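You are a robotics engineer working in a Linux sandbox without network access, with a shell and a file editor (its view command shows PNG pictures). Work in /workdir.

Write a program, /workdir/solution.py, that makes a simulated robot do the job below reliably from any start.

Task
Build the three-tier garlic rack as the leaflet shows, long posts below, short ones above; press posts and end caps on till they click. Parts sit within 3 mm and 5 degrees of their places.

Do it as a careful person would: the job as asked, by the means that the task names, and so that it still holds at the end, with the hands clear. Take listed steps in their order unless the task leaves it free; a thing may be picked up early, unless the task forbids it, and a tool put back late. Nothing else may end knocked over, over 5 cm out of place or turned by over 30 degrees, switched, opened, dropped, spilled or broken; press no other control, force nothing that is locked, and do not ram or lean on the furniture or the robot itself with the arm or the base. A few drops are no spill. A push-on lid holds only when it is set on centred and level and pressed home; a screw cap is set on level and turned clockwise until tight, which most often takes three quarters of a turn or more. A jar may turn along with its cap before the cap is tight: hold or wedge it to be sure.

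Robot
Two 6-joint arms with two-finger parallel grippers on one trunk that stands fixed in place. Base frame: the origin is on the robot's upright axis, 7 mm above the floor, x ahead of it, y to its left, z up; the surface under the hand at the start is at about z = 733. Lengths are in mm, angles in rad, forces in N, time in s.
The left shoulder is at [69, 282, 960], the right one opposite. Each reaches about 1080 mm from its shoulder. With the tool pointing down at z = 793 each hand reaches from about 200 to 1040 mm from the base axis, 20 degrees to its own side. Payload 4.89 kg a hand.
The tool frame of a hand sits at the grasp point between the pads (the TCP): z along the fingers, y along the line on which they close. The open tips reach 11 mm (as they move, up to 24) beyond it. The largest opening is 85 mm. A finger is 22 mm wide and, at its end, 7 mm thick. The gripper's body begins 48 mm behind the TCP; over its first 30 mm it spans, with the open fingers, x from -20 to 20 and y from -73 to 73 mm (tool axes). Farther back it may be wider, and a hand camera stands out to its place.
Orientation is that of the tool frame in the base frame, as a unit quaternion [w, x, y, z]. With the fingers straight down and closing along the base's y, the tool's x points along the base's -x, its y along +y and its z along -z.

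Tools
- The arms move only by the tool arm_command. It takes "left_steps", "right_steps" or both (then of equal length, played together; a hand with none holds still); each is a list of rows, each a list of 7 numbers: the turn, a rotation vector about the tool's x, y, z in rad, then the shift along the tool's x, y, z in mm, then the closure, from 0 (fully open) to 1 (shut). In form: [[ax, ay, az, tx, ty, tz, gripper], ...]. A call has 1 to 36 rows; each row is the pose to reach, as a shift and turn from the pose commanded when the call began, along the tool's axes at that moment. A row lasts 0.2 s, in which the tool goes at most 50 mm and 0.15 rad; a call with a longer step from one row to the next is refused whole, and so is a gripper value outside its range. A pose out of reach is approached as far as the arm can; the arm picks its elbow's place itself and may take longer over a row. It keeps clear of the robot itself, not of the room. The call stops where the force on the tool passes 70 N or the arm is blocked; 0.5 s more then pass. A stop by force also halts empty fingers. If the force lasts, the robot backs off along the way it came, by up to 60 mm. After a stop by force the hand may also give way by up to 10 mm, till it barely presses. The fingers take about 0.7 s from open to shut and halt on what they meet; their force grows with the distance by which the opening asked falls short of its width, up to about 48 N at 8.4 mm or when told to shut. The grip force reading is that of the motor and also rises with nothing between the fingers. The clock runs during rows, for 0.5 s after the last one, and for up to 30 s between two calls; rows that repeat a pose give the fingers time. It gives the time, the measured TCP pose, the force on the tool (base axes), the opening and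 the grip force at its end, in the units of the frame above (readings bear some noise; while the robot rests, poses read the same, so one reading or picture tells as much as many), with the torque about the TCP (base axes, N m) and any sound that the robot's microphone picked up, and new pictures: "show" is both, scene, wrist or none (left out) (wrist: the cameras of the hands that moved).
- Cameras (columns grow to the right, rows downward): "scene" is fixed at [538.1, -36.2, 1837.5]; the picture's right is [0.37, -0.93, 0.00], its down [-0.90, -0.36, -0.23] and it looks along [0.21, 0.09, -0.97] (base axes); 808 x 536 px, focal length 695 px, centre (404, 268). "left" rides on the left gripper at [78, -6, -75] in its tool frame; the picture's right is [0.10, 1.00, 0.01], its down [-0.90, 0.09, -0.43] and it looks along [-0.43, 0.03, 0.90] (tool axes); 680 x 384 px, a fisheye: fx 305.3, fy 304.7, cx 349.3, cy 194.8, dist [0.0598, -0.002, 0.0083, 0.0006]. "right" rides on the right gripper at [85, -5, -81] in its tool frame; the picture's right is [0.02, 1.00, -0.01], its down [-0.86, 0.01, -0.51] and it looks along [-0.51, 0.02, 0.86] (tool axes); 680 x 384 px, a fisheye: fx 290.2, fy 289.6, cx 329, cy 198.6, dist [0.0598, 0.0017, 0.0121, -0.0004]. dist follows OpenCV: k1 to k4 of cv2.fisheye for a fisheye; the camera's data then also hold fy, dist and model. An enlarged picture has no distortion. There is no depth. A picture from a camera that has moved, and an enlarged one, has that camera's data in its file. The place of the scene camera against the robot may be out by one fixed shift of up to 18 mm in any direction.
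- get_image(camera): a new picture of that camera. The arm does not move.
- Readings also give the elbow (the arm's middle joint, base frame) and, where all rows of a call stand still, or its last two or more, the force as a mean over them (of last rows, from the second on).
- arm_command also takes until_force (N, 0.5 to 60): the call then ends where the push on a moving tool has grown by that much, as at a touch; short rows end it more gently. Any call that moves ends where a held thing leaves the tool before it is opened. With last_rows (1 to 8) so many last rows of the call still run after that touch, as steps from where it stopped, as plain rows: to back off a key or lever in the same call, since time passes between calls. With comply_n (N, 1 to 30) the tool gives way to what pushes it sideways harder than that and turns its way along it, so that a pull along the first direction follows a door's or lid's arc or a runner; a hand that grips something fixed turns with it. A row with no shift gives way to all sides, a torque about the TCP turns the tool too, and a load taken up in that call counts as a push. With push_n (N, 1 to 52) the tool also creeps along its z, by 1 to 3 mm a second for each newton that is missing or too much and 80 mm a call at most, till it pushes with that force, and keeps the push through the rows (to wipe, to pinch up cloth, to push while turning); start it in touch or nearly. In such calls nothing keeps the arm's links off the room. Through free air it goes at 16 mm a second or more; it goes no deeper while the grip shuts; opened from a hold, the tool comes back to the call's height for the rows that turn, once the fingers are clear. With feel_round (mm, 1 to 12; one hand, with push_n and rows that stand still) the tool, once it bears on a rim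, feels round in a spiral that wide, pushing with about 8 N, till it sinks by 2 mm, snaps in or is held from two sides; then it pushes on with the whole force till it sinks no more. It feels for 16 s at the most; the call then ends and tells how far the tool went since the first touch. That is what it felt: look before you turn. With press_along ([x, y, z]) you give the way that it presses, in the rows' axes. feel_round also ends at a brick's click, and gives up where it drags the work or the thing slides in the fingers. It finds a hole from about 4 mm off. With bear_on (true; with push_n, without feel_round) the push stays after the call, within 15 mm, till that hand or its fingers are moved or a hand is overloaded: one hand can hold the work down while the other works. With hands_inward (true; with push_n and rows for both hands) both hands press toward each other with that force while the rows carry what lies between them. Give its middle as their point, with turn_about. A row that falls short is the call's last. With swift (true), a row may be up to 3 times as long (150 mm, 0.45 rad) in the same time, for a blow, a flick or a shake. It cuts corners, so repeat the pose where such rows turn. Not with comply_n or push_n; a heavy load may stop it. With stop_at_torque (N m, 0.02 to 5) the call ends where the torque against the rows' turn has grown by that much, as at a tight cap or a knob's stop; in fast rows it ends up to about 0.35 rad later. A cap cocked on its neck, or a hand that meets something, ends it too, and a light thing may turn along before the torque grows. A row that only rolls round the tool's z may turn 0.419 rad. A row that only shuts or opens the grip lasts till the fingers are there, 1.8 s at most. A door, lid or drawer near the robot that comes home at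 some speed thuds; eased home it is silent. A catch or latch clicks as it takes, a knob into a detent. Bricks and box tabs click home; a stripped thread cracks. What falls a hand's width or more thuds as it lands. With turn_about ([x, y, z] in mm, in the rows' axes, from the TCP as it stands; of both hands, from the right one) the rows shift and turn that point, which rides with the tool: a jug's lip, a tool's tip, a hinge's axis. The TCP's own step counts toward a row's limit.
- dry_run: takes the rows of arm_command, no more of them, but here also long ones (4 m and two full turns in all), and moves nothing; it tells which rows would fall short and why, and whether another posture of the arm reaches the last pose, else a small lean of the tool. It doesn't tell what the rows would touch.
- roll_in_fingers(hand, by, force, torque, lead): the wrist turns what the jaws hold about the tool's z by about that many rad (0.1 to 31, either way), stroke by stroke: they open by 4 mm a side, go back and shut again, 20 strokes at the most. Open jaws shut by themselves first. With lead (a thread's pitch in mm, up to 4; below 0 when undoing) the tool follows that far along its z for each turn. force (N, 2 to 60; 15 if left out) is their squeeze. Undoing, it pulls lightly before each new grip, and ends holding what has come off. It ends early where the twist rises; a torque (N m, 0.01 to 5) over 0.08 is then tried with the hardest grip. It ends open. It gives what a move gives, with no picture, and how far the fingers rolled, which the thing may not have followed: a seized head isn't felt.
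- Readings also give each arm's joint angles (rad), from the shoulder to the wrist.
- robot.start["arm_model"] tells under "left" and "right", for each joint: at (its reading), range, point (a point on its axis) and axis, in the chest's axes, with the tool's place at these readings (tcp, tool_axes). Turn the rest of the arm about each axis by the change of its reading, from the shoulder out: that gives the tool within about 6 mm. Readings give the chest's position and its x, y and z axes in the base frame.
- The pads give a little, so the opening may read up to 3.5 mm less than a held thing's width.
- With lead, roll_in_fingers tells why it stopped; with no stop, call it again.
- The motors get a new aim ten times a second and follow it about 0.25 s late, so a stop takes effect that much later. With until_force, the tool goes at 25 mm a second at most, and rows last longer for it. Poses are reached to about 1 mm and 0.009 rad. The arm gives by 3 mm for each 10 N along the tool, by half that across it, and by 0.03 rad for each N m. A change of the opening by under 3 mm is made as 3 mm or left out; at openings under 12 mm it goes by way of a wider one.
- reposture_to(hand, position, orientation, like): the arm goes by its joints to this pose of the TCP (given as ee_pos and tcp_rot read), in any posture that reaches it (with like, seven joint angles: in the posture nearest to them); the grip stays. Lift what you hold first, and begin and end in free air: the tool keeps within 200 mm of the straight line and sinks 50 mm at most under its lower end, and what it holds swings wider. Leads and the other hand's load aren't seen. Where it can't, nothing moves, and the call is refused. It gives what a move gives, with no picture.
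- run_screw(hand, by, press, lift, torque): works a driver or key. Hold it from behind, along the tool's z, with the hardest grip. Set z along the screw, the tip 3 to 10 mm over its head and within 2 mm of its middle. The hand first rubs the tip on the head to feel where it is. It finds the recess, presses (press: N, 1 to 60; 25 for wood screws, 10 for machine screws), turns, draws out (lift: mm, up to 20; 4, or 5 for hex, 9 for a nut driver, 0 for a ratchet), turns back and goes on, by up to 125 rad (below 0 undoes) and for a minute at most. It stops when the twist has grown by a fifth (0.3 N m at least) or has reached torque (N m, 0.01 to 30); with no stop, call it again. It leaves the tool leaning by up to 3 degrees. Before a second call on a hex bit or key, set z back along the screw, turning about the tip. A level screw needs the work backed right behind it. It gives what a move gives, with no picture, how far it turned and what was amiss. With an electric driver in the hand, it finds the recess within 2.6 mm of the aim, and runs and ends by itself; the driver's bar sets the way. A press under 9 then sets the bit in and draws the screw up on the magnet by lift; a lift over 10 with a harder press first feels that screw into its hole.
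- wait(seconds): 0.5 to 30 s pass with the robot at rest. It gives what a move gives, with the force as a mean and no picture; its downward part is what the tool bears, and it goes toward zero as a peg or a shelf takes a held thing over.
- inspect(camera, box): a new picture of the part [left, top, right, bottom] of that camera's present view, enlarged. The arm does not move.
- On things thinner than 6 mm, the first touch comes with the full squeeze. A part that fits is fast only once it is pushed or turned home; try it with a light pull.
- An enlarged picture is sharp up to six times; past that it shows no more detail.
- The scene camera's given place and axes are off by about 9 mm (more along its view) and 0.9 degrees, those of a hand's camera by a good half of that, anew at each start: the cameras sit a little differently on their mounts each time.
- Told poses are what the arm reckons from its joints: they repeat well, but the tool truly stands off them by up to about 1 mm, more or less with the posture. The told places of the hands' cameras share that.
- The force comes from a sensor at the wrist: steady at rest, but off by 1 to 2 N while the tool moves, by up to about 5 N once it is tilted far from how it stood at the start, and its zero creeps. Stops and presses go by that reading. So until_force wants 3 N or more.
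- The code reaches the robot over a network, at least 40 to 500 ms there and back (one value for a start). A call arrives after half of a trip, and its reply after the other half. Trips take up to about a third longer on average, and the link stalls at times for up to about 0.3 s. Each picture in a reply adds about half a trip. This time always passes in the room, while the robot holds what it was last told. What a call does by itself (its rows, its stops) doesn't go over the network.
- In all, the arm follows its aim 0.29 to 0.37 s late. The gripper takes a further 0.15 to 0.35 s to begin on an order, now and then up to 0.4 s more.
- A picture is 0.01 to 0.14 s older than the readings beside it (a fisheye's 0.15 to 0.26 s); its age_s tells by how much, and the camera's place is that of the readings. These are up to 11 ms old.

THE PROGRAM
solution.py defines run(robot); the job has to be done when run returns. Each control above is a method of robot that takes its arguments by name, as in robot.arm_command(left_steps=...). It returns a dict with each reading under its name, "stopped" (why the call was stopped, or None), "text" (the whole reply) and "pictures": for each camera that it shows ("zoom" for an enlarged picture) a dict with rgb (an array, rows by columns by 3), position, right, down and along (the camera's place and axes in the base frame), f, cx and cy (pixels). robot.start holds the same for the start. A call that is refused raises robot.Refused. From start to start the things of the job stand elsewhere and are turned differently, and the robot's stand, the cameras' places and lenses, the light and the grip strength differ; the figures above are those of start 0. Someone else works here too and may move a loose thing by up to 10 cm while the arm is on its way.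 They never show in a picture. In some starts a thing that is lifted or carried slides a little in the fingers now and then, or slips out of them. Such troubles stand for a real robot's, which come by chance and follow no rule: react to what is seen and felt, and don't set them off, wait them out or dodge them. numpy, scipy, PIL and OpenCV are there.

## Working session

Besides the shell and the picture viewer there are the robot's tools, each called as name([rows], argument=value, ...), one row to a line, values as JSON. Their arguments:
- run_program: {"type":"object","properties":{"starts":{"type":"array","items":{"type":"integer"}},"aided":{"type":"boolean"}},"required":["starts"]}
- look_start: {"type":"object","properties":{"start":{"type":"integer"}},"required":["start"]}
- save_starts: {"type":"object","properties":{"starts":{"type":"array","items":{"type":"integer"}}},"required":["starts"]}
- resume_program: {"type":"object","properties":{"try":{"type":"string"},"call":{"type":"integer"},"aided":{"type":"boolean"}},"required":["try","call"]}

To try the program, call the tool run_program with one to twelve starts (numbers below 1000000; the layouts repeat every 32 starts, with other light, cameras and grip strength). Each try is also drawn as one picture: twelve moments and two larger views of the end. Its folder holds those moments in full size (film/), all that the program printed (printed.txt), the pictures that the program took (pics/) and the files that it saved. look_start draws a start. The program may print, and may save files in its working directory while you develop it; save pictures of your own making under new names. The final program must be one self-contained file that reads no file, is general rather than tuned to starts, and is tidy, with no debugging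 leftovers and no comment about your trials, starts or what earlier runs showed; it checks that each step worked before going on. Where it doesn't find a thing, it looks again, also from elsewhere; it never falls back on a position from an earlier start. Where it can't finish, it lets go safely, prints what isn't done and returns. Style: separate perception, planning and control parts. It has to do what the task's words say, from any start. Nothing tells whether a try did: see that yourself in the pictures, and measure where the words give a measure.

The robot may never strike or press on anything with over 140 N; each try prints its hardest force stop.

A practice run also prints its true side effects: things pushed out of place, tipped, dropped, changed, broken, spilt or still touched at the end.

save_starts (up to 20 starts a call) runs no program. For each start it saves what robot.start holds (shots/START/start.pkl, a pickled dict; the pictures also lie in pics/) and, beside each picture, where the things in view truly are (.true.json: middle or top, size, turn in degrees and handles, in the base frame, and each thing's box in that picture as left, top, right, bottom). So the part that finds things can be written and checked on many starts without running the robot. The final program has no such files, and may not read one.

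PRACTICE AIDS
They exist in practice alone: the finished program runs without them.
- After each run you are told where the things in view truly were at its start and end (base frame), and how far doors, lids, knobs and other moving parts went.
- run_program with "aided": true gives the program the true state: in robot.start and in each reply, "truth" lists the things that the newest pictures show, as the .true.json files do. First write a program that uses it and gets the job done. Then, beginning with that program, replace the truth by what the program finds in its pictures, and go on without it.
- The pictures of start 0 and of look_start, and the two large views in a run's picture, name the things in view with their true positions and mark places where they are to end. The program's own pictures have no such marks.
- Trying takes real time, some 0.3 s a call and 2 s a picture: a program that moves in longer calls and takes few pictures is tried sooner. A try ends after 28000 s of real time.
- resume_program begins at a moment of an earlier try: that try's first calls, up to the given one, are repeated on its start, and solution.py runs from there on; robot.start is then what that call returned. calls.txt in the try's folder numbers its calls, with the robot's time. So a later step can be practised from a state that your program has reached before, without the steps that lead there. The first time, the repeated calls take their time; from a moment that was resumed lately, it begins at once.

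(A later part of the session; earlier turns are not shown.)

```bash
cd /workdir && cat src/e_plan.py
```

```text
# ======================================================================================
# Planning: reach, clearance, grasps and routes
# ======================================================================================

PAD_HALF, TIP_OPEN = 11.0, 11.0
TIP_GAP = 3.0  # left between the fingertips and whatever a part rests on
HEADROOM = 115.0  # a travelling hand stays this far above the table, and so above any loose thing
SIGHTING_HEIGHT = 32.0
END_ON = -0.72  # held at this angle, a part shows the hand's camera only its end
PARK = np.array([480.0, 520.0, 1080.0])
DOWNWARD = np.diag([-1.0, 1.0, -1.0])


class Kinematics:
    """An arm with its elbow up, as the robot's own model describes it."""

    def __init__(self, model, chest, camera):
        points, axes = np.array(model["point"]) + chest, np.array(model["axis"])
        self.base, self.camera = points[0], camera
        self.upper, self.fore = np.linalg.norm(np.cross(points[[3, 4]] - points[[1, 3]], axes[1]), axis=1)
        self.offset = (points[5] - points[0]) @ axes[1]
        self.neck = abs((points[6] - points[5]) @ axes[5])
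        self.hand = (model["tcp"] + chest - points[5]) @ model["tool_axes"][2]

    def _wrist(self, position, pointing):
        """The wrist's middle, the pitch axis, the neck's direction and the forearm's end."""
        wrist = position - self.hand * pointing
        x, y, _ = np.moveaxis(wrist - self.base, -1, 0)
        pan = np.arctan2(y, x) - np.arcsin(self.offset / np.maximum(np.hypot(x, y), 200))
        pitch = np.stack([-np.sin(pan), np.cos(pan), 0 * pan], -1)
        neck = unit(np.cross(pointing, pitch))
        return wrist, pitch, neck, wrist - self.neck * neck - self.offset * pitch

    def slack(self, position, pointing):
        """How much farther the arm could stretch."""
        return self.upper + self.fore - np.linalg.norm(self._wrist(position, pointing)[3] - self.base, axis=-1)

    def roll(self, pose):
        neck = self._wrist(pose[..., :3, 3], pose[..., :3, 2])[2]
        return np.arctan2(np.sum(neck * pose[..., :3, 1], -1), -np.sum(neck * pose[..., :3, 0], -1))

    def strain(self, pose):
        """Zero for easy poses, about one at the limits of the arm and infinite beyond them."""
        position, pointing = pose[..., :3, 3], pose[..., :3, 2]
        sideways = np.abs(np.sum(self._wrist(position, pointing)[1] * pointing, -1))
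        slack = self.slack(position, pointing)
        shares = np.clip([(25 - slack) / 21, (slack - 450) / 80, (np.abs(self.roll(pose)) - 2.6) / 0.42,
                          (sideways - 0.6) / 0.28], 0, None)
        return np.where(shares.max(0) > 1, np.inf, np.sum(shares ** 2, axis=0))

    def between(self, start, goal, shares, bulge=(0, 0, 0)):
        """Poses on a bowed line along which the last joint turns evenly, and so stays in its range."""
        shares = shares[:, None]
        mixed = start + shares[..., None] * (goal - start)
        position, pointing = mixed[:, :3, 3] + 4 * shares * (1 - shares) * bulge, unit(mixed[:, :3, 2])
        roll = self.roll(start) + shares * (self.roll(goal) - self.roll(start))
        neck = self._wrist(position, pointing)[2]
        x = -neck * np.cos(roll) - np.cross(pointing, neck) * np.sin(roll)
        return pose_of(position, np.stack([x, np.cross(pointing, x), pointing], -1))

    def hand_balls(self, opening):
        """Centres (in the tool frame) and radii of balls that fill the gripper and its camera."""
        half, drop = opening / 2, finger_drop(opening)
        finger = [(x, half + 3.75, z + drop, 4.2) for x in (-7.5, 0, 7.5) for z in (7.5, -2, -12)]
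        finger += [(x, half + 9, z + drop, 7.5) for x in (-5, 5) for z in (-12, -22)]
        finger += [(x, half + y, -36 + drop, 13.5) for x in (-7, 7) for y in (12, 22)]
        finger += [(0, 42 + half / 4, z, 23) for z in (-58, -85)]
        balls = np.array([*finger, *(np.array(finger) * [1, -1, 1, 1]), (*self.camera[:3, 3], 27), (60, 0, -112, 24),
                          (-52, 0, -115, 30), *((0, 0, z, 46) for z in (-100, -135, -175, -215, -255))])
        return balls[:, :3], balls[:, 3]

    def balls(self, pose, centres, radii):
        """Balls given in the tool frame, joined by those of wrist and forearm, in the base frame."""
        wrist, pitch, neck, end = self._wrist(pose[..., :3, 3], pose[..., :3, 2])
        span = np.linalg.norm(end - self.base, axis=-1, keepdims=True)
        way, along = (end - self.base) / span, (span ** 2 + self.upper ** 2 - self.fore ** 2) / (2 * span)
        elbow = self.base + along * way + np.sqrt(np.maximum(self.upper ** 2 - along ** 2, 0)) * np.cross(way, pitch)
        links = [wrist - length * neck for length in (50, 115)]
        links += [end + share * self.offset * pitch for share in (-0.15, 0.25, 0.6)]
        links += [end + share * (elbow - end) for share in np.arange(1, 9) / 8]
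        return np.concatenate([placed(pose, centres), np.stack(links, -2)], -2), np.append(radii, [54.0] * len(links))


def clearance(centres, radii, obstacles, most=30.0):
    """Least gap between each set of balls (..., balls, 3) and the obstacles."""
    points, radii = centres.reshape(-1, 3), np.broadcast_to(radii, centres.shape[:-1]).ravel()
    gaps = np.full(len(points), float(most))
    for obstacle in obstacles:
        near = np.sum((points - obstacle.middle) ** 2, axis=1) < (obstacle.reach + radii + most) ** 2
        if near.any():
            gaps[near] = np.minimum(gaps[near], obstacle.distance(points[near]) - radii[near])
    return gaps.reshape(centres.shape[:-1]).min(-1)


def solids(things, ground):
    """The things as obstacles. What overhangs is filled in down to the table, so it's always safe to rise."""
    filled = list(things)
    for thing in things:
        depth = (thing.position[2] - ground) / thing.scale
        if thing.kind == "basket" and depth > 20:
            box = [-PITCH_X / 2, -PITCH_Y / 2, -depth], [PITCH_X / 2, PITCH_Y / 2, 0]
            filled.append(Thing("filling", thing.position, thing.axes, thing.scale, shape=Shape(boxes=[box])))
    return filled


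def lean_cost(lean):
    """What a leaning grasp costs; one is as much as carrying a thing once more."""
    return np.abs(lean / np.radians(45)) ** 3 + 0.05 * np.abs(lean)


@dataclass
class Grasp:
    pose: np.ndarray  # of the tool, in the thing's frame
    width: float
    opening: float
    cost: float


def pinch(point, pointing, closing, depth, width, spare, cost, aside=0.0):
    """The grasp that has a point of a thing between the pads, this deep from their tips."""
    axes = np.column_stack([np.cross(closing, pointing), closing, pointing])
    position = point - axes @ [aside, 0, TIP_OPEN + finger_drop(width) - depth]
    return Grasp(pose_of(position, axes), width, min(width + spare, 85.0), cost)


def pinch_across(part, height, angle, depth, spare, cost):
    """The grasp across a post or cap, with the fingers at this angle to its axis."""
    cost += 0.4 * np.exp(-(np.sin(angle - END_ON) / 0.25) ** 2)
    return pinch(height * UP, [np.sin(angle), 0, -np.cos(angle)], [0, 1, 0], depth, 2 * part.radius, spare, cost)


def basket_grasps(basket):
    """Pinches of a wall, with the hand leaning along it."""
    grasps = []
    for out, half, play, cost in (([0, 1, 0], PITCH_Y / 2, 35, 0.0), ([1, 0, 0], PITCH_X / 2, 18, 0.15)):
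        out, along = np.array(out), np.cross(out, UP)
        for lean in np.radians(np.arange(-50, 51, 10)):
            height = FLOOR_TOP + 5 + 17 * np.cos(lean) + PAD_HALF * abs(np.sin(lean))
            grasps += [pinch(basket.scale * (half * out + shift * along) + height * UP,
                             np.sin(lean) * along - np.cos(lean) * UP, flip * out, 17, 2 * WALL_HALF * basket.scale,
                             22, cost + abs(shift) / 150 + lean_cost(lean))
                       for shift in (-play, 0, play) for flip in (-1, 1)]
    return grasps


def lying_depth(part, angle):
    """How deep the fingers can take a part at this angle to its axis if it is to rest on its side."""
    return (part.radius - TIP_GAP - PAD_HALF * abs(np.cos(angle))) / abs(np.sin(angle))


def least_height(depth, angle):
    """How near to an end of a part the fingers can take it if it is to rest on that end."""
    return TIP_GAP + depth * abs(np.cos(angle)) + PAD_HALF * abs(np.sin(angle))


def standing_grasps(part):
    """Pinches of a post or cap that stands; if it is upside down, such that it can be laid on its side."""
    if not part.upright:
        return [pinch_across(part, 6, angle, lying_depth(part, angle), 16, 0.2)
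                for angle in np.radians([-140, -130, 130, 140])]
    depth = 7.0 if part.kind == "cap" else 19.5
    return [pinch_across(part, max(least_height(depth, angle), part.body_height - 14), angle, depth, 16,
                         lean_cost(angle)) for angle in np.radians(np.arange(-70, 71, 10))]


def lying_grasps(part):
    """Pinches of a post or cap on its side. All but the full one near its top are for tight spots."""
    grasps = []
    for angle in np.radians([*range(-140, -39, 10), *range(40, 141, 10)]):
        full, slant = lying_depth(part, angle), 0.3 * abs(np.cos(angle))
        for depth, spare, cost in ((full, 16, slant), (min(full, 2.5), 8, slant + 1.2)):
            lowest = least_height(depth, angle)
            heights = [max(lowest, part.body_height - 20)]
            heights += [0.45 * part.body_height, part.body_height - 6, lowest] if part.kind in POSTS else []
            grasps += [pinch_across(part, height, angle, depth, spare, cost + extra)
                       for height, extra in zip(heights, (0, 1.5, 2.5, 2.5))]
    for lean in np.radians(np.arange(-50, 51, 12.5)) if part.kind != "long post" else ():
        depth = (part.radius - 1.5) / (np.cos(lean) + abs(np.sin(lean))) if lean else 3.5
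        grasps += [pinch(part.length / 2 * UP, turn([skew, 0, 0]) @ yawed(lean)[:, 0], flip * turn([skew, 0, 0]) @ UP,
                         depth, part.length, 18, 2 + abs(skew), (depth - PAD_HALF) * flip * np.sign(lean))
                   for skew in ((0,) if part.kind == "cap" else (-0.2, 0, 0.2)) for flip in (-1, 1)]
    return grasps


def grasps_of(thing):
    if thing.kind == "basket":
        return basket_grasps(thing)
    return lying_grasps(thing) if thing.lying else standing_grasps(thing)


def hover_pose(pose, ground):
    """The pose over a grasp from which the hand sees the thing and is clear of it."""
    return shifted(pose, np.maximum(55, ground + HEADROOM + 15 - pose[..., 2, 3:]) * UP)


def pressing_pose(part, pose):
    """With the tool turned as in the pose: where its shut fingertips touch a cap's top or a post's shoulder."""
    width, top = (0.0, CAP_HEIGHT * part.scale) if part.kind == "cap" else (2 * PEG_RADIUS, part.body_height)
    lean = -pose[2, 0]
    edge = [PAD_HALF * np.clip(lean / 0.1, -1, 1), 0, TIP_OPEN + finger_drop(width) - 6 * lean ** 12]
    return pose_of(part.position + top * UP - pose[:3, :3] @ edge, pose[:3, :3])


def grasp_options(arm, thing, grasps, obstacles, ground, failed=()):
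    """For each grasp, the best tool pose among those that the thing's symmetry allows, and its cost."""
    spins = np.linspace(0, 2 * np.pi, 2 if thing.kind == "basket" else 24, endpoint=False)
    poses = thing.pose @ pose_of([0, 0, 0], yawed(spins)) @ np.array([grasp.pose for grasp in grasps])[:, None]
    lift = max(40, ground + HEADROOM + 10 - thing.position[2])
    costs = np.maximum(arm.strain(poses), arm.strain(shifted(poses, lift * UP))) + 0.02 * np.abs(arm.roll(poses))
    costs += 3 * np.clip(poses[..., 2, 2] + 0.6, 0, None)
    for pose in failed:
        costs += 0.8 * (np.linalg.norm((poses - pose) * [2, 2, 2, 0.03], axis=(-2, -1)) < 1.5)
    reached = np.isfinite(costs)
    if obstacles and reached.any():
        hands = {opening: arm.hand_balls(opening) for opening in {grasp.opening for grasp in grasps}}
        own = np.array([hands[grasp.opening][0] for grasp in grasps])[np.nonzero(reached)[0]]
        centres, radii = arm.balls(poses[reached], own, hands[grasps[0].opening][1])
        gaps = clearance(centres, radii, obstacles, 14)
        free = (gaps > 1) & (clearance(centres, radii, [thing], 2) > 1)
        free &= np.all(centres[..., 2] - 1.2 * radii > ground + 0.5, axis=-1)
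        costs[reached] += np.where(free, (1 - gaps / 14) ** 2, np.inf)
    best = np.arange(len(grasps)), costs.argmin(1)
    return poses[best], costs[best]


def find_route(arm, start, goal, body, obstacles, ground):
    """Three legs (from, to, bulge): straight up, across in the clear and straight down. None if there are none."""
    def clear(poses, margin):
        centres, radii = arm.balls(poses, *body)
        high = np.all(centres[..., 2] - radii > ground + HEADROOM - 16 + margin, axis=-1)
        return high & (clearance(centres, radii, obstacles, margin + 1) > margin)

    def landings(end, margin):
        column = shifted(end, np.outer(np.arange(0, 400, 8), UP))
        column = column[:1 + np.cumprod(np.isfinite(arm.strain(column[1:]))).sum()]
        return column[clear(column, margin)]

    inward = unit((arm.base - (start[:3, 3] + goal[:3, 3]) / 2) * [1, 1, 0])
    aside = unit(np.cross(goal[:3, 3] - start[:3, 3], UP))
    bulges = [length * way + rise * UP for way in (inward, aside, -aside) for length in (0, 60, 130, 220)
              for rise in (0, 25, 70) if length or way is inward]
    for margin in (16, 7, 2):
        ends, choices = [landings(end, margin) for end in (start, goal)], {}
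        for level in np.arange(ground, ground + 700, 32) if all(map(len, ends)) else ():
            up, down = (column[np.argmin(np.abs(column[:, 2, 3] - level))] for column in ends)
            span = np.linalg.norm(up[:3, 3] - down[:3, 3])
            for index, bulge in enumerate(bulges):
                choices[up[2, 3] + down[2, 3] + np.hypot(span, 2.5 * np.linalg.norm(bulge)), index] = up, down, bulge
        for _, (up, down, bulge) in sorted(choices.items(), key=lambda choice: choice[0]):
            poses = arm.between(up, down, np.linspace(0, 1, 42)[1:-1], bulge)
            if np.isfinite(arm.strain(poses)).all() and clear(poses[2::5], margin).all() and clear(poses, margin).all():
                return [(start, up, 0 * UP), (up, down, bulge), (down, goal, 0 * UP)]
    return None


def park_pose(arm, eye):
    """A pose out of the other arm's way in which the arm hides little of the table from the eye."""
    shifts = np.array([(x, y, 0) for x in (0, -90, -180) for y in (0, -150, -300)])
    poses = pose_of((PARK + shifts) * [1, np.sign(arm.base[1]), 1], DOWNWARD)
    table = level_grid(WORK_AREA + [[150], [-100]], TABLE_GUESS, 40).reshape(-1, 3)
    hidden = [np.isfinite(Balls(*arm.balls(pose, *arm.hand_balls(85))).first_hit(eye, table)).mean() for pose in poses]
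    return poses[np.argmin(hidden + np.linalg.norm(shifts, axis=1) / 5000 + 0.05 * arm.strain(poses))]


def viewing_pose(arm, eye, aim, heading, obstacles, ground):
< truncated lines 267-281 >
...s(np.arange(0, 360, 30)))[:, :, 0]
    shifts = SIGHTING_HEIGHT * UP + np.vstack([0 * UP, 45 * ring, 90 * ring, 135 * ring, 180 * ring])
    poses = pose_of(place[:3, 3] + shifts[:, None], yawed([0, -0.7, 0.7]) @ place[:3, :3]).reshape(-1, 4, 4)
    if not watched or goal.kind != "basket":
        return poses[0]
    good = np.isfinite(arm.strain(poses)) & (clearance(*arm.balls(poses, *body), obstacles) > 10)
    scores = np.full(len(poses), -np.inf)
    for i in np.flatnonzero(good):
        camera = poses[i] @ arm.camera
        blockers = [goal.copy(poses[i] @ np.linalg.inv(place)),
                    Thing("fingers", poses[i][:3, 3], poses[i][:3, :3], shape=finger_shape(4, 1))]
        shares = []
        for thing in watched:
            points = thing.to_world(thing.shape.edges(thing.to_own(camera[:3, 3]))[0])
            local = placed(np.linalg.inv(camera), points)
            seen = np.all(np.abs(local[:, :2]) < [0.95, 0.7] * local[:, 2:], axis=1)
            shares.append(np.mean(seen & np.all([b.first_hit(camera[:3, 3], points) > 1 for b in blockers], axis=0)))
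        scores[i] = shares[0] + np.mean(shares[1:]) - blockers[0].gap_to(goal) / 1200 - 0.3 * arm.strain(poses[i])
    return poses[np.argmax(scores)]


# ======================================================================================
# Planning: where to build and what to carry next
# ======================================================================================

DETOUR = 1.6  # cost of setting a thing down on the way
AWKWARD = 2.5  # from this cost on, a detour is looked for
SITE_GAP = 25.0  # kept free round the place of the bottom basket, and round whatever is set aside
ELBOW_ROOM = 60.0  # cleared besides round a thing that is hard to get at


@dataclass
class Carry:
    """One hand takes a thing and puts it where the goal is."""
    side: str
    thing: Thing
    goal: Thing
    grasp: Grasp
    pick: np.ndarray
    place: np.ndarray
    cost: float


def cost_of(carry):
    return carry.cost if carry else np.inf


class Planner:
    def __init__(self, arms, world):
        self.arms, self.world = arms, world
        self.failed = []  # tool poses that didn't work, and are avoided from then on
        self._options, self._last_side = {}, None

    def _carry(self, thing, goal, standing, standing_at_goal=None):
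        """The best way to carry a thing to a goal among the standing things, or None."""
        grasps, best = grasps_of(thing), None
        for side, arm in self.arms.items():
            ends = []
            for end, others in ((thing, standing), (goal, standing_at_goal or standing)):
                others = tuple(other for other in others if other not in (thing, goal))
                key = side, end, thing.upright, thing.lying, others
                if key not in self._options:
                    obstacles = solids(others, self.world.ground)
                    self._options[key] = grasp_options(arm, end, grasps, obstacles, self.world.ground, self.failed)
                if not np.isfinite(self._options[key][1]).any():
                    break
                ends.append(self._options[key])
            else:
                (picks, pick_costs), (places, place_costs) = ends
                costs = pick_costs + place_costs + [grasp.cost for grasp in grasps]
                i = np.argmin(costs)
                if costs[i] < cost_of(best):
                    best = Carry(side, thing, goal, grasps[i], picks[i], places[i], costs[i])
        return best

    def _reach_costs(self, things):
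        """For each thing and arm, the cost of the least lean with which the arm gets over the thing."""
        points = np.array([thing.to_world(thing.shape.high * UP) + 25 * UP for thing in things])
        points[:, 2] = np.maximum(points[:, 2], self.world.ground + HEADROOM + 60)
        leans, costs = np.radians(np.arange(0, 51, 5))[:, None, None], []
        for arm in self.arms.values():
            pointing = np.sin(leans) * unit((points - arm.base) * [1, 1, 0]) - np.cos(leans) * UP
            costs.append(np.where(arm.slack(points, pointing) > 18, lean_cost(leans[..., 0]), 20.0).min(0))
        return np.transpose(costs)

    def _near(self, solid, within, but):
        """The loose things, but one, that come this near to a solid; the nearest first."""
        gaps = {thing: clearance(*thing.balls(), [solid]) for thing in self.world.loose if thing is not but}
        return sorted((thing for thing in gaps if gaps[thing] < within), key=gaps.get)

    def _in_the_way(self, site):
        return self._near(site, SITE_GAP, self.world.basket(site.colour))

    def choose_site(self):
        """The rack, laid out where the bottom basket stands unless a place in easier reach is worth the moving."""
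        world = self.world
        baskets = [world.basket(colour) for colour in world.order]
        picks = {kind: self._reach_costs([thing for thing in world.loose if thing.kind == kind]) for kind in PARTS}

        def rough_cost(rack):
            total = 0.0
            for step in rack.steps[1::2]:
                seats = self._reach_costs(step)
                costs = np.minimum(np.maximum(picks[step[0].kind][:, None], seats).min(2), seats.min(1) + DETOUR)
                total += costs[linear_sum_assignment(costs)].sum()
            return total

        racks = [(0.0, Rack(baskets[0], world.order))]
        for spot in level_grid([[600, -200], [1000, 201]], world.ground, 25).reshape(-1, 3):
            for yaw in np.radians(np.arange(0, 180, 30)):
                site = Thing("basket", spot, yawed(yaw), world.scale, world.order[0])
                if world.inset(site.balls()[0]).min() > 15 and clearance(
                        *site.balls(), solids([*baskets[1:], world.leaflet], world.ground), 60) > 50:
                    racks.append((DETOUR + len(self._in_the_way(site)), Rack(site, world.order)))
        best, least = racks[0][1], np.inf
        for cost, rack in sorted(((cost + rough_cost(rack), rack) for cost, rack in racks), key=lambda pair: pair[0]):
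            if cost >= least:
                break
            for basket in baskets[rack is racks[0][1]:]:
                standing = [*rack.built_before(basket), *baskets[1:], world.leaflet]
                cost += min(cost_of(self._carry(basket, rack.step_of(basket)[0], standing)), 20.0)
            if cost < least:
                best, least = rack, cost
        return best

    def _later(self, thing):
        """What will stand on the table when it is this thing's turn."""
        built = self.world.rack.built_before(thing)
        used = {place.name for place in built} - {thing.name}
        return [*built, *(other for other in self.world.loose if other.name not in used), self.world.leaflet]

    def _free_places(self, thing, postures, kept_free):
        """Places on the table for a thing in the given postures: roomy, handy ones first, and well spread."""
        world = self.world
        others = solids([other for other in [*world.things, world.rack.base] if other is not thing], world.ground)
        spots = level_grid(WORK_AREA, 0, 15).reshape(-1, 3)
        spots, places = spots[world.inset(spots) > 5], []
        for posture in postures:
            centres, radii = posture.balls()
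            gaps = clearance(centres + spots[:, None], radii, [*others, *kept_free], 55)
            good = (gaps > SITE_GAP + 5) & (world.inset(centres + spots[:, None]).min(1) > 5)
            copies = [Thing(thing.kind, posture.position + spot, posture.axes, thing.scale, thing.colour)
                      for spot in spots[good]]
            if copies:
                reach = np.sort(self._reach_costs(copies), axis=1)
                costs = reach[:, 0] + 0.2 * np.minimum(reach[:, 1], 1.5) - gaps[good] / 60
                costs += np.linalg.norm((spots[good] - thing.middle)[:, :2], axis=1) / 1500
                places += [(cost, posture, copy) for cost, copy in zip(costs, copies)]
        chosen = []
        for _, posture, place in sorted(places, key=lambda entry: entry[0]):
            if all(np.linalg.norm(place.position - near.position) > 40 for same, near in chosen if same is posture):
                chosen.append((posture, place))
                if len(chosen) == 24:
                    break
        return [place for _, place in chosen]

    def _set_aside(self, thing, seats, kept_free=()):
        """A carry to a free place from which the thing can go to one of the seats, or at least be stood up."""
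        world = self.world
        later = [other for other in self._later(thing) if other is not thing]
        yaws = np.radians(np.arange(0, 180, 30)) if thing.kind == "basket" else [0.0]
        standing = [Thing(thing.kind, world.ground * UP, yawed(yaw), thing.scale) for yaw in yaws]
        choices = []
        for rank, place in enumerate(self._free_places(thing, standing, kept_free)):
            carry = self._carry(thing, place, world.things)
            if carry:
                onward = min(cost_of(self._carry(place, seat, later)) for seat in seats)
                choices.append((carry.cost + 0.02 * rank + (onward if thing.upright else min(onward, 10)), carry))
        for headings in np.radians([[135, 180, 225], [90, 0, 270]]):
            if choices or thing.upright or thing.kind == "basket":
                break
            lying = [lying_part(thing.kind, [0, 0], heading, world.ground, thing.scale) for heading in headings]
            others = [other for other in world.things if other is not thing]
            for rank, place in enumerate(self._free_places(thing, lying, kept_free)):
                carry = self._carry(thing, place, others)
                stood = Thing(thing.kind, [*place.middle[:2], world.ground], scale=thing.scale)
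                onward = carry and (self._carry(place, stood, others) or self._carry(place, seats[0], later))
                if onward:
                    choices.append((carry.cost + 0.02 * rank + onward.cost, carry))
        cost, carry = min(choices, key=lambda choice: choice[0], default=(np.inf, None))
        return (carry, cost) if np.isfinite(cost) else (None, np.inf)

    def _clear(self, things, kept_free=()):
        """A carry that sets one of the things aside, or None."""
        carries = (self._set_aside(thing, self.world.rack.step_of(thing), kept_free)[0] for thing in things)
        return next(filter(None, carries), None)

    def _look_ahead(self):
        """A carry for a part that would be hard to take once the rack has grown beside it, or None."""
        for thing in self.world.loose:
            later = cost_of(self._carry(thing, thing, self._later(thing))) if thing.kind in PARTS else 0.0
            if later > AWKWARD:
                carry, cost = self._set_aside(thing, self.world.rack.step_of(thing))
                if carry and cost - carry.cost + 1 < later:
                    return carry
        return None

    def _slides(self, thing):
        """Ways to slide the rack clear of a thing: their cost, the carry and the room that the rack sweeps."""
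        world, rack = self.world, self.world.rack
        top, (centres, radii) = rack.top()[0], rack.base.balls()
        for shift in np.vstack([length * yawed(np.radians(np.arange(0, 360, 30)))[:, :, 0] for length in (30, 65, 110)]):
            moved = {place: place.copy(pose_of(shift, np.eye(3))) for place in rack.places}
            standing = [*(moved[place] for place in rack.built), world.leaflet]
            path = centres + np.linspace(0, 1, 8)[:, None, None] * shift
            gaps = clearance(path, radii, [thing])
            reach = self._reach_costs([moved[place] for place in rack.steps[-1] if place not in rack.built]).min(1)
            if (gaps.min() < min(gaps[0], 8) - 1 or reach.max() > AWKWARD or world.inset(path[-1]).min() < -25
                    or clearance(path[-1], radii, [world.leaflet]) < SITE_GAP):
                continue
            freed = self._carry(thing, thing, standing)
            carry = freed and self._carry(top, moved[top], world.things, standing + world.loose)
            if carry and np.allclose(shifted(carry.pick, shift), carry.place):
                cost = freed.cost + reach.sum() + np.linalg.norm(shift) / 100
                yield cost, carry, Balls(path[2:].reshape(-1, 3), np.tile(radii, 6))

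    def _make_room(self, thing):
        """A carry that frees a thing that no hand gets at, by taking away a neighbour or by sliding the rack."""
        world = self.world
        if self._carry(thing, thing, [*world.rack.built, world.leaflet]):
            centres, radii = thing.balls()
            room = Balls(centres, radii + ELBOW_ROOM)
            return self._clear(self._near(room, SITE_GAP, thing), [room])
        slides = list(self._slides(thing)) if world.rack.built and thing.position[2] < world.ground + 30 else []
        for _, slide, swept in sorted(slides, key=lambda way: way[0] + len(self._near(way[2], 8, thing)))[:4]:
            hindrances = self._near(swept, 8, thing)
            carry = self._clear(hindrances, [swept]) if hindrances else slide
            if carry:
                return carry
        return None

    def _to_a_seat(self, things, seats):
        """A carry that takes one of the things to a seat or on the way there; the hardest seats come first."""
        carries = [[self._carry(thing, seat, self.world.things) for seat in seats] for thing in things]
        for carry in sum(carries, []):
            if carry and carry.thing.gap_to(carry.goal) < 4 * SEATED:
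                return carry
        costs = np.array([[cost_of(carry) for carry in row] for row in carries])
        pairs = list(zip(*linear_sum_assignment(np.minimum(costs, 4.0))))
        hardness = self._reach_costs(seats).min(1)
        pairs.sort(key=lambda pair: (costs[pair] > AWKWARD, -hardness[pair[1]]
                                     - 0.1 * (getattr(carries[pair[0]][pair[1]], "side", None) == self._last_side)))
        for row, column in pairs:
            direct, detour, cost = carries[row][column], None, np.inf
            if cost_of(direct) > AWKWARD:
                detour, cost = self._set_aside(things[row], [seats[column]])
            if direct or detour:
                return detour if cost + 1 < cost_of(direct) else direct
        return None

    def next_carry(self):
        """What to do next, or None if no way is found."""
        rack, self._options = self.world.rack, {}
        seats = rack.open_places()
        things = [] if rack.built else self._in_the_way(rack.base)
        if things:
            carry = self._clear(things)
        else:
            things = [thing for thing in self.world.loose if thing.name == seats[0].name]
            carry = (rack.built and self._look_ahead()) or (things and self._to_a_seat(things, seats))
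        carry = carry or next(filter(None, map(self._make_room, things)), None)
        self._last_side = carry and carry.side
        return carry
```

```bash
cd /workdir && cat src/f_control.py src/g_job.py
```

```text
# ======================================================================================
# Control: one arm
# ======================================================================================

FULL_OPENING = 85.0
ROW_SHIFT, ROW_TURN = 47.0, 0.14
TOUCH = 6.0
PRESSES = (20.0, 32.0, 43.0, 53.0, 60.0)
STIFFNESS = 2.1  # N for each mm that the arm is told to go on against something


class Setback(Exception):
    """A step didn't go as planned; the table has to be looked at again."""


class Arm:
    """Moves one arm, and keeps track of its pose, of what it holds and of the clicks that it makes."""

    def __init__(self, robot, side, corrections):
        self.robot, self.side, self.corrections = robot, side, corrections
        self.clicks = 0
        self._note(robot.start)
        self.opening = self._held_width = self.width
        self.held = self.hold = None
        self.lens = robot.start["pictures"][side]
        camera = pose_of(self.lens["position"], np.column_stack([self.lens[k] for k in ("right", "down", "along")]))
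        self.kinematics = Kinematics(robot.start["arm_model"][side], np.array(robot.start["chest position"]),
                                     np.linalg.inv(self.pose) @ camera)
        self.home = park_pose(self.kinematics, np.array(robot.start["pictures"]["scene"]["position"]))

    def _note(self, reply):
        w, x, y, z = reply[f"{self.side}_tcp_rot"]
        self.pose = pose_of(reply[f"{self.side}_ee_pos"], Rotation.from_quat([x, y, z, w]).as_matrix())
        self.width, self.force = reply[f"{self.side}_grip_width"], np.array(reply[f"{self.side}_force"])
        self.clicks += any(sound in str(reply.get("heard")) for sound in ("snap", "click"))

    def _send(self, poses, openings=None, **options):
        """Runs through the poses, one a row; returns why it was stopped, if it was."""
        openings = [self.opening] * len(poses) if openings is None else openings
        origin, rows, stopped = self.pose, [], None
        for count, (pose, self.opening) in enumerate(zip(poses, openings), 1):
            step = np.linalg.inv(origin) @ pose
            rows.append([*turn_vector(step[:3, :3]), *step[:3, 3], np.clip(1 - self.opening / FULL_OPENING, 0, 1)])
            if count == len(poses) or len(rows) == 36 or np.linalg.norm(rows[-1][:3]) > 2.7:
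                try:
                    reply = self.robot.arm_command(**{f"{self.side}_steps": np.array(rows).tolist()}, **options)
                except self.robot.Refused as refusal:
                    raise Setback(f"a move was refused ({refusal})") from refusal
                self._note(reply)
                origin, rows, stopped = pose, [], reply["stopped"]
                if stopped:
                    break
        if self.held:
            self.held.pose = self.pose @ self.hold
            if self.width < max(0.6 * self._held_width, self._held_width - 15):
                thing, self.held = self.held, None
                raise Setback(f"the {thing.name} slipped out of the fingers")
        return stopped

    def _leg(self, start, goal, bulge=(0, 0, 0)):
        """Poses that ease out of the start and into the goal, no farther apart than a row allows."""
        for count in range(1, 200):
            poses = self.kinematics.between(start, goal, (1 - np.cos(np.linspace(0, np.pi, count + 1))) / 2, bulge)
            steps = np.linalg.inv(poses[:-1]) @ poses[1:]
            sizes = np.maximum(np.linalg.norm(steps[:, :3, 3], axis=1) / ROW_SHIFT,
                               np.linalg.norm(turn_vector(steps[:, :3, :3]), axis=1) / ROW_TURN)
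            if sizes.max() < 1 and sizes[-1] < 0.3:
                break
        return list(poses[1:])

    def _arrive(self, poses, openings=None):
        stopped = self._send(poses, openings)
        if not stopped and 3 < np.linalg.norm(self.offset(poses[-1])) < 25:
            stopped = self._send(self._leg(self.pose, poses[-1]) + poses[-1:])
        if stopped or np.linalg.norm(self.offset(poses[-1])) > 5:
            raise Setback(f"the {self.side} hand didn't get there ({stopped or 'out of reach'})")

    def body(self):
        """Balls, in the tool frame, of the hand and what it holds."""
        centres, radii = self.kinematics.hand_balls(self.width)
        if self.held:
            more, sizes = self.held.balls()
            return np.vstack([centres, placed(np.linalg.inv(self.pose), more)]), np.append(radii, sizes)
        return centres, radii

    def as_obstacle(self):
        return Balls(*self.kinematics.balls(self.pose, *self.body()))

    def offset(self, pose):
        """Where the tool is, from where it would be in this pose."""
        return self.pose[:3, 3] - pose[:3, 3]

    def above(self, pose):
        return self.offset(pose)[2]

    def travel(self, goal, obstacles, ground, opening=None):
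        """Goes up, across and down to the goal; the fingers take the new opening once they are up."""
        route = find_route(self.kinematics, self.pose, goal, self.body(), obstacles, ground)
        if route is None:
            raise Setback(f"there is no clear way for the {self.side} hand")
        up, across, down = (self._leg(*leg) for leg in route)
        rest = across + down + [goal] * 2
        self._arrive(up + rest, [self.opening] * len(up) + [opening or self.opening] * len(rest))

    def go(self, *goals):
        """Short, straight moves."""
        legs = [self._leg(start, goal) for start, goal in zip((self.pose, *goals), goals)]
        self._arrive(sum(legs, []) + [goals[-1]])

    def feel_to(self, goal):
        """Moves slowly toward the goal till it is there or touches something; returns whether it touched."""
        count = int(np.clip(np.linalg.norm(self.offset(goal)) / 4.5, 1, 34)) + 1
        poses = self.kinematics.between(self.pose, goal, np.arange(1, count + 1) / count)
        return bool(self._send([*poses, goal], until_force=TOUCH))

    def feel_round(self):
        """Circles what it holds on top of a peg till it sinks onto it, and eases off."""
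        self._send([self.pose] * 3, push_n=2 * TOUCH, feel_round=4, press_along=(-UP @ self.pose[:3, :3]).tolist())
        self._nudge(max(self.force[2] - 2, 0) / STIFFNESS * UP)

    def _nudge(self, shift):
        return self._send([shifted(self.pose, share * shift) for share in (1 / 3, 2 / 3, 1, 1)])

    def press(self, give):
        """Presses straight down, ever harder, till something clicks or the hand has sunk this far; then eases off."""
        start, rest, clicks, total = self.pose, self.force, self.clicks, np.zeros(3)
        for force in PRESSES:
            bend = self.offset(start) - (self.force - rest) / STIFFNESS
            shift = -np.append(np.clip(bend[:2], -1.5, 1.5), (force - self.force[2]) / STIFFNESS)
            if self._nudge(shift):
                return
            total += shift
            if self.clicks > clicks or self.above(start) < -give:
                break
        self._nudge(self.above(start) * UP - total)

    def set_fingers(self, opening):
        self.held = None
        self._send([self.pose] * 2, [opening] * 2)

    def take(self, thing, grasp, pose):
        """Shuts the fingers at about the grasp's pose; returns whether they hold something as wide as the thing."""
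        self.set_fingers(0.0)
        if not max(grasp.width - 3.5, 0.6 * grasp.width) < self.width < grasp.width + 3.5:
            self.set_fingers(grasp.opening)
            return False
        miss = np.linalg.inv(self.pose) @ pose
        between_pads = pose_of(miss[:3, 3] * [1, 0, 1], turn(turn_vector(miss[:3, :3]) * [0, 1, 0]))
        thing.pose = self.pose @ between_pads @ np.linalg.inv(grasp.pose)
        self.held, self._held_width = thing, self.width
        self.note_hold()
        return True

    def note_hold(self):
        self.hold = np.linalg.inv(self.pose) @ self.held.pose

    def look(self, points):
        """An enlarged view, by the hand's camera, that takes in the points."""
        local = placed(np.linalg.inv(self.pose @ self.kinematics.camera), points)
        angle = angle_between(local, UP)[:, None]
        angle = angle * (1 + self.lens["dist"][0] * angle ** 2)
        pixels = [self.lens["cx"], self.lens["cy"]] + self.lens["f"] * angle * unit(local[:, :2])
        rows, columns = self.lens["rgb"].shape[:2]
        low, high = np.array([0.15 * columns, 0]), np.array([0.85 * columns, rows])
        box = [*np.clip(pixels.min(0) - 10, low, high - 60), *np.clip(pixels.max(0) + 10, low + 60, high)]
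        picture = self.robot.inspect(camera=self.side, box=[int(edge) for edge in box])["pictures"]["zoom"]
        fingers = Thing("fingers", self.pose[:3, 3], self.pose[:3, :3], shape=finger_shape(round(self.width), 1))
        return View(self.side, picture, self.corrections[self.side], [fingers])


# ======================================================================================
# Control: the job
# ======================================================================================

PATIENCE = 8  # setbacks in a row, with nothing built in between, before the job is given up
MOST_CARRIES = 45

# Camera place, aim (both from the middle of the things, y toward the arm's own side) and heading in degrees.
SURVEYS = ((((-160, 130, 440), (-100, 130, 25), 0), ((-175, 100, 245), (0, 0, 25), -30),
            ((15, 0, 325), (0, 0, 25), -165)),
           (((-60, 330, 420), (0, 200, 0), -100), ((-20, 60, 480), (130, 100, 0), -150)),
           (((-330, 200, 330), (-150, 60, 0), -30), ((-250, 300, 450), (100, 300, 100), 0)))


class Job:
    """Builds the rack one carry at a time; after any setback it surveys the table anew and goes on from there."""

    def __init__(self, robot):
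        self.robot = robot
        self.corrections = {camera: np.zeros(6) for camera in ("scene", *SIDES)}
        self.arms = {side: Arm(robot, side, self.corrections) for side in SIDES}
        self.world = World(TABLE_GUESS, 1.0, [])
        self.planner = self.carry = None
        self.unclicked = set()

    @property
    def ground(self):
        return self.world.ground

    def obstacles(self, arm):
        others = [other.as_obstacle() for other in self.arms.values() if other is not arm]
        return solids(self.world.things, self.ground) + others

    def has_room(self, arm, pose):
        hand = arm.kinematics.balls(pose, *arm.kinematics.hand_balls(arm.width))
        return np.isfinite(arm.kinematics.strain(pose)) and clearance(*hand, self.obstacles(arm)) > -1

    def travel(self, arm, goal, opening=None):
        arm.travel(goal, self.obstacles(arm), self.ground, opening)

    def park(self, but=None):
        for arm in self.arms.values():
            if arm is not but and np.linalg.norm(arm.offset(arm.home)) > 15:
                self.travel(arm, arm.home)

    # ---- Surveys

    def scene_view(self):
        self.park()
        rows, columns = self.robot.start["pictures"]["scene"]["rgb"].shape[:2]
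        picture = self.robot.inspect(camera="scene", box=[0, 0, columns, rows])["pictures"]["zoom"]
        return View("scene", picture, self.corrections["scene"], [arm.as_obstacle() for arm in self.arms.values()])

    def hand_views(self, stations):
        views, middle = [], self.world.middle
        for arm in self.arms.values():
            self.park(but=arm)
            mirror = np.array([1, np.sign(arm.kinematics.base[1]), 1])
            for eye, aim, heading in stations:
                pose = viewing_pose(arm.kinematics, middle + eye * mirror, middle + aim * mirror,
                                    np.radians(heading) * mirror[1], self.obstacles(arm), self.ground)
                if pose is not None:
                    with suppress(Setback):
                        self.travel(arm, pose, FULL_OPENING)
                        views.append(arm.look(placed(pose @ arm.kinematics.camera, np.c_[225 * CORNERS, [300] * 4])))
        return views

    def first_survey(self):
        """Finds the things, reads the leaflet and calibrates the cameras; looks from more places if it has to."""
        views = [self.scene_view()]
        self.world = rough_world(views[0])
        for stations in SURVEYS:
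            views += self.hand_views(stations)
            self.world = first_world(views, self.corrections) or self.world
            if not missing(self.world):
                self.planner = Planner({side: arm.kinematics for side, arm in self.arms.items()}, self.world)
                return
        raise Setback(f"not found: {', '.join(missing(self.world))}")

    def survey(self):
        """Finds out where everything is now; looks from more places if something is missing."""
        views = [self.scene_view()]
        for stations in SURVEYS:
            views += self.hand_views(stations)
            take_stock(self.world, views)
            if not missing(self.world):
                return

    # ---- The steps of a carry

    def pick(self, arm, carry):
        """Looks at the thing from just above, feels down round it and takes it."""
        world, thing = self.world, carry.thing
        self.travel(arm, hover_pose(carry.pick, self.ground), carry.grasp.opening)
        expected = thing.copy()
        view = arm.look(thing.surroundings(50))
        found = refit(thing, [view], world, 0.4)
        if found and thing.kind == "cap":
            recognise_cap(thing, view, world)
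        if not found or thing.gap_to(expected) > 8:
            raise Setback(f"the {thing.name} isn't where it was")
        for other in world.loose:
            if other is not thing and is_gone(other, view, world.things):
                raise Setback(f"the {other.name} isn't where it was")
        goal = expected.move_onto(thing) @ carry.pick
        if thing.gap_to(expected) > 2:
            arm.go(shifted(goal, arm.above(goal) * UP))
        if arm.feel_to(goal):
            if arm.above(goal) > 3:
                raise Setback(f"the fingers met something on the way to the {thing.name}")
            arm.go(shifted(arm.pose, 2 * UP))
        if not arm.take(thing, carry.grasp, goal):
            raise Setback(f"the fingers didn't close on the {thing.name}")
        world.loose.remove(thing)

    def aim(self, arm, goal, place):
        """Looks at the held thing and at the rack; returns the tool pose at which the thing lies on the goal."""
        world, held = self.world, arm.held
        watched = world.rack.top() if world.rack.built and goal in world.rack.places else []
        self.travel(arm, sighting_pose(arm.kinematics, place, goal, arm.body(), watched, self.obstacles(arm)))
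        sight_held(held, arm.pose, arm.look(held.surroundings(6)))
        arm.note_hold()
        if watched:
            wanted = [goal.surroundings(65)] if goal.kind in PARTS else [member.surroundings(5) for member in watched]
            tilt = sight_rack(world, [arm.look(np.vstack(wanted))], [held])
            if tilt is None:
                raise Setback("the rack isn't where it was")
            goal = goal.copy(pose_of(goal.copy(tilt).position - goal.position, np.eye(3)))
        place = held.move_onto(goal) @ arm.pose
        if not self.has_room(arm, place):
            raise Setback(f"the {held.name} has to be taken anew")
        return place

    def set_down(self, arm, carry):
        """Lowers the held thing onto its goal; the height at which it touches tells whether it got there."""
        place, clicks = carry.place, arm.clicks
        for attempt in range(3):
            place = self.aim(arm, carry.goal, place)
            arm.go(shifted(place, max(arm.above(place), 2 * PEG_HEIGHT) * UP), shifted(place, (PEG_HEIGHT + 5) * UP))
            arm.feel_to(shifted(place, -10 * UP))
            if attempt and carry.goal in self.world.rack.places and SEATED < arm.above(place) < PEG_HEIGHT + 3:
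                arm.feel_round()
            if arm.clicks > clicks or abs(arm.above(place)) < SEATED:
                return
        raise Setback(f"the {carry.thing.name} doesn't go onto its place")

    def press_home(self, arm, carry, clicks):
        """Presses a post or cap till it clicks: in the grip and, if that slips or isn't enough, with the fingertips."""
        part, touch = arm.held.copy(), arm.pose
        arm.held = None
        self.world.loose.append(part)
        try:
            if arm.clicks == clicks:
                arm.press(give=2.5)
            if arm.clicks == clicks:
                arm.set_fingers(carry.grasp.opening)
                over = shifted(pressing_pose(part, touch), 3 * UP)
                arm.go(shifted(arm.pose, -arm.above(over) * UP))
                arm.go(over)
                arm.set_fingers(0.0)
                arm.press(give=9)
        finally:
            arm.set_fingers(carry.grasp.opening)
        if arm.clicks > clicks:
            self.unclicked.discard(carry.goal)
        elif carry.goal not in self.unclicked:
            self.unclicked.add(carry.goal)
            raise Setback(f"the {part.name} didn't click")
        self.world.loose.remove(part)
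        self.world.rack.built.append(carry.goal)
        arm.go(shifted(arm.pose, 2 * PEG_HEIGHT * UP))

    def release(self, arm, carry):
        """Lets go of a thing that needs no pressing, and looks whether it stays."""
        thing = carry.goal.copy()
        arm.set_fingers(carry.grasp.opening)
        self.world.loose.append(thing)
        arm.go(hover_pose(arm.pose, self.ground))
        if not refit(thing, [arm.look(thing.surroundings(30))], self.world) or thing.gap_to(carry.goal) > SEATED:
            raise Setback(f"the {thing.name} doesn't sit where it was put")

    def slide_rack(self, arm, carry):
        """Slides the rack gently over the table, by its top basket, and looks where it has got to."""
        self.travel(arm, hover_pose(carry.pick, self.ground), carry.grasp.opening)
        if arm.feel_to(carry.pick) or not arm.take(carry.thing.copy(), carry.grasp, carry.pick):
            raise Setback("the rack isn't where it was")
        try:
            arm.feel_to(shifted(arm.pose, carry.goal.position - carry.thing.position))
            self.world.rack.follow(carry.thing, arm.held)
        finally:
            arm.set_fingers(carry.grasp.opening)
        self.survey()

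    def carry_out(self, carry):
        arm, failed, self.carry = self.arms[carry.side], self.planner.failed, carry
        self.park(but=arm)
        failed.append(carry.pick)
        if carry.thing in self.world.rack.built:
            self.slide_rack(arm, carry)
            return
        self.pick(arm, carry)
        failed[-1], clicks = carry.place, arm.clicks
        if carry.thing.kind == "basket" or arm.held.gap_to(carry.goal) > SEATED:
            self.set_down(arm, carry)
        if carry.thing.kind in PARTS and carry.goal in self.world.rack.places:
            self.press_home(arm, carry, clicks)
        else:
            self.release(arm, carry)
        failed.pop()

    def put_back(self):
        """Sets down what a hand still holds: where it came from or, if there's no way there, straight below."""
        carry = self.carry
        arm = carry and self.arms[carry.side]
        if arm and arm.held:
            with suppress(Setback):
                place = carry.pick @ np.linalg.inv(arm.hold @ carry.grasp.pose)
                self.travel(arm, shifted(place if self.has_room(arm, place) else carry.pick, 30 * UP))
        if arm and arm.held:
            centres, radii = arm.held.balls()
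            arm.feel_to(shifted(arm.pose, (self.ground - 15 - (centres[:, 2] - radii).min()) * UP))
            arm.set_fingers(carry.grasp.opening)

    # ---- The whole

    def count_in_basket(self):
        """Counts the basket whose turn it is as built in if it sits in its place."""
        rack = self.world.rack
        for seat in rack.open_places():
            basket = self.world.basket(seat.colour) if seat.kind == "basket" else None
            if basket and basket.gap_to(seat) <= SEATED:
                self.world.loose.remove(basket)
                rack.built.append(seat)

    def build(self):
        world = self.world
        if not missing(world) and (not world.rack or len(world.rack.built) < 2):
            world.loose += world.rack.built if world.rack else []
            world.rack = self.planner.choose_site()
        for _ in range(MOST_CARRIES):
            self.count_in_basket()
            if not world.rack.open_places():
                return
            carry = self.planner.next_carry()
            if carry is None:
                break
            self.carry_out(carry)
        raise Setback("no way is found to go on")

    def undone(self):
        rack = self.world and self.world.rack
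        if not rack:
            return ["the whole rack"]
        return [*(f"a {place.name} isn't on" for place in rack.places if place not in rack.built),
                *(f"a {place.name} didn't click" for place in self.unclicked)]

    def run(self):
        setbacks, before = 0, None
        while setbacks < PATIENCE:
            try:
                self.put_back()
                if self.planner:
                    self.survey()
                else:
                    self.first_survey()
                self.build()
                break
            except Setback as setback:
                print(f"Looking again: {setback}.")
                setbacks, before = setbacks + 1 if self.undone() == before else 1, self.undone()
        for last_step in (self.put_back, self.park):
            with suppress(Setback):
                last_step()
        print(f"Not done: {'; '.join(self.undone())}." if self.undone() else "The rack is built.")


def run(robot):
    Job(robot).run()
```

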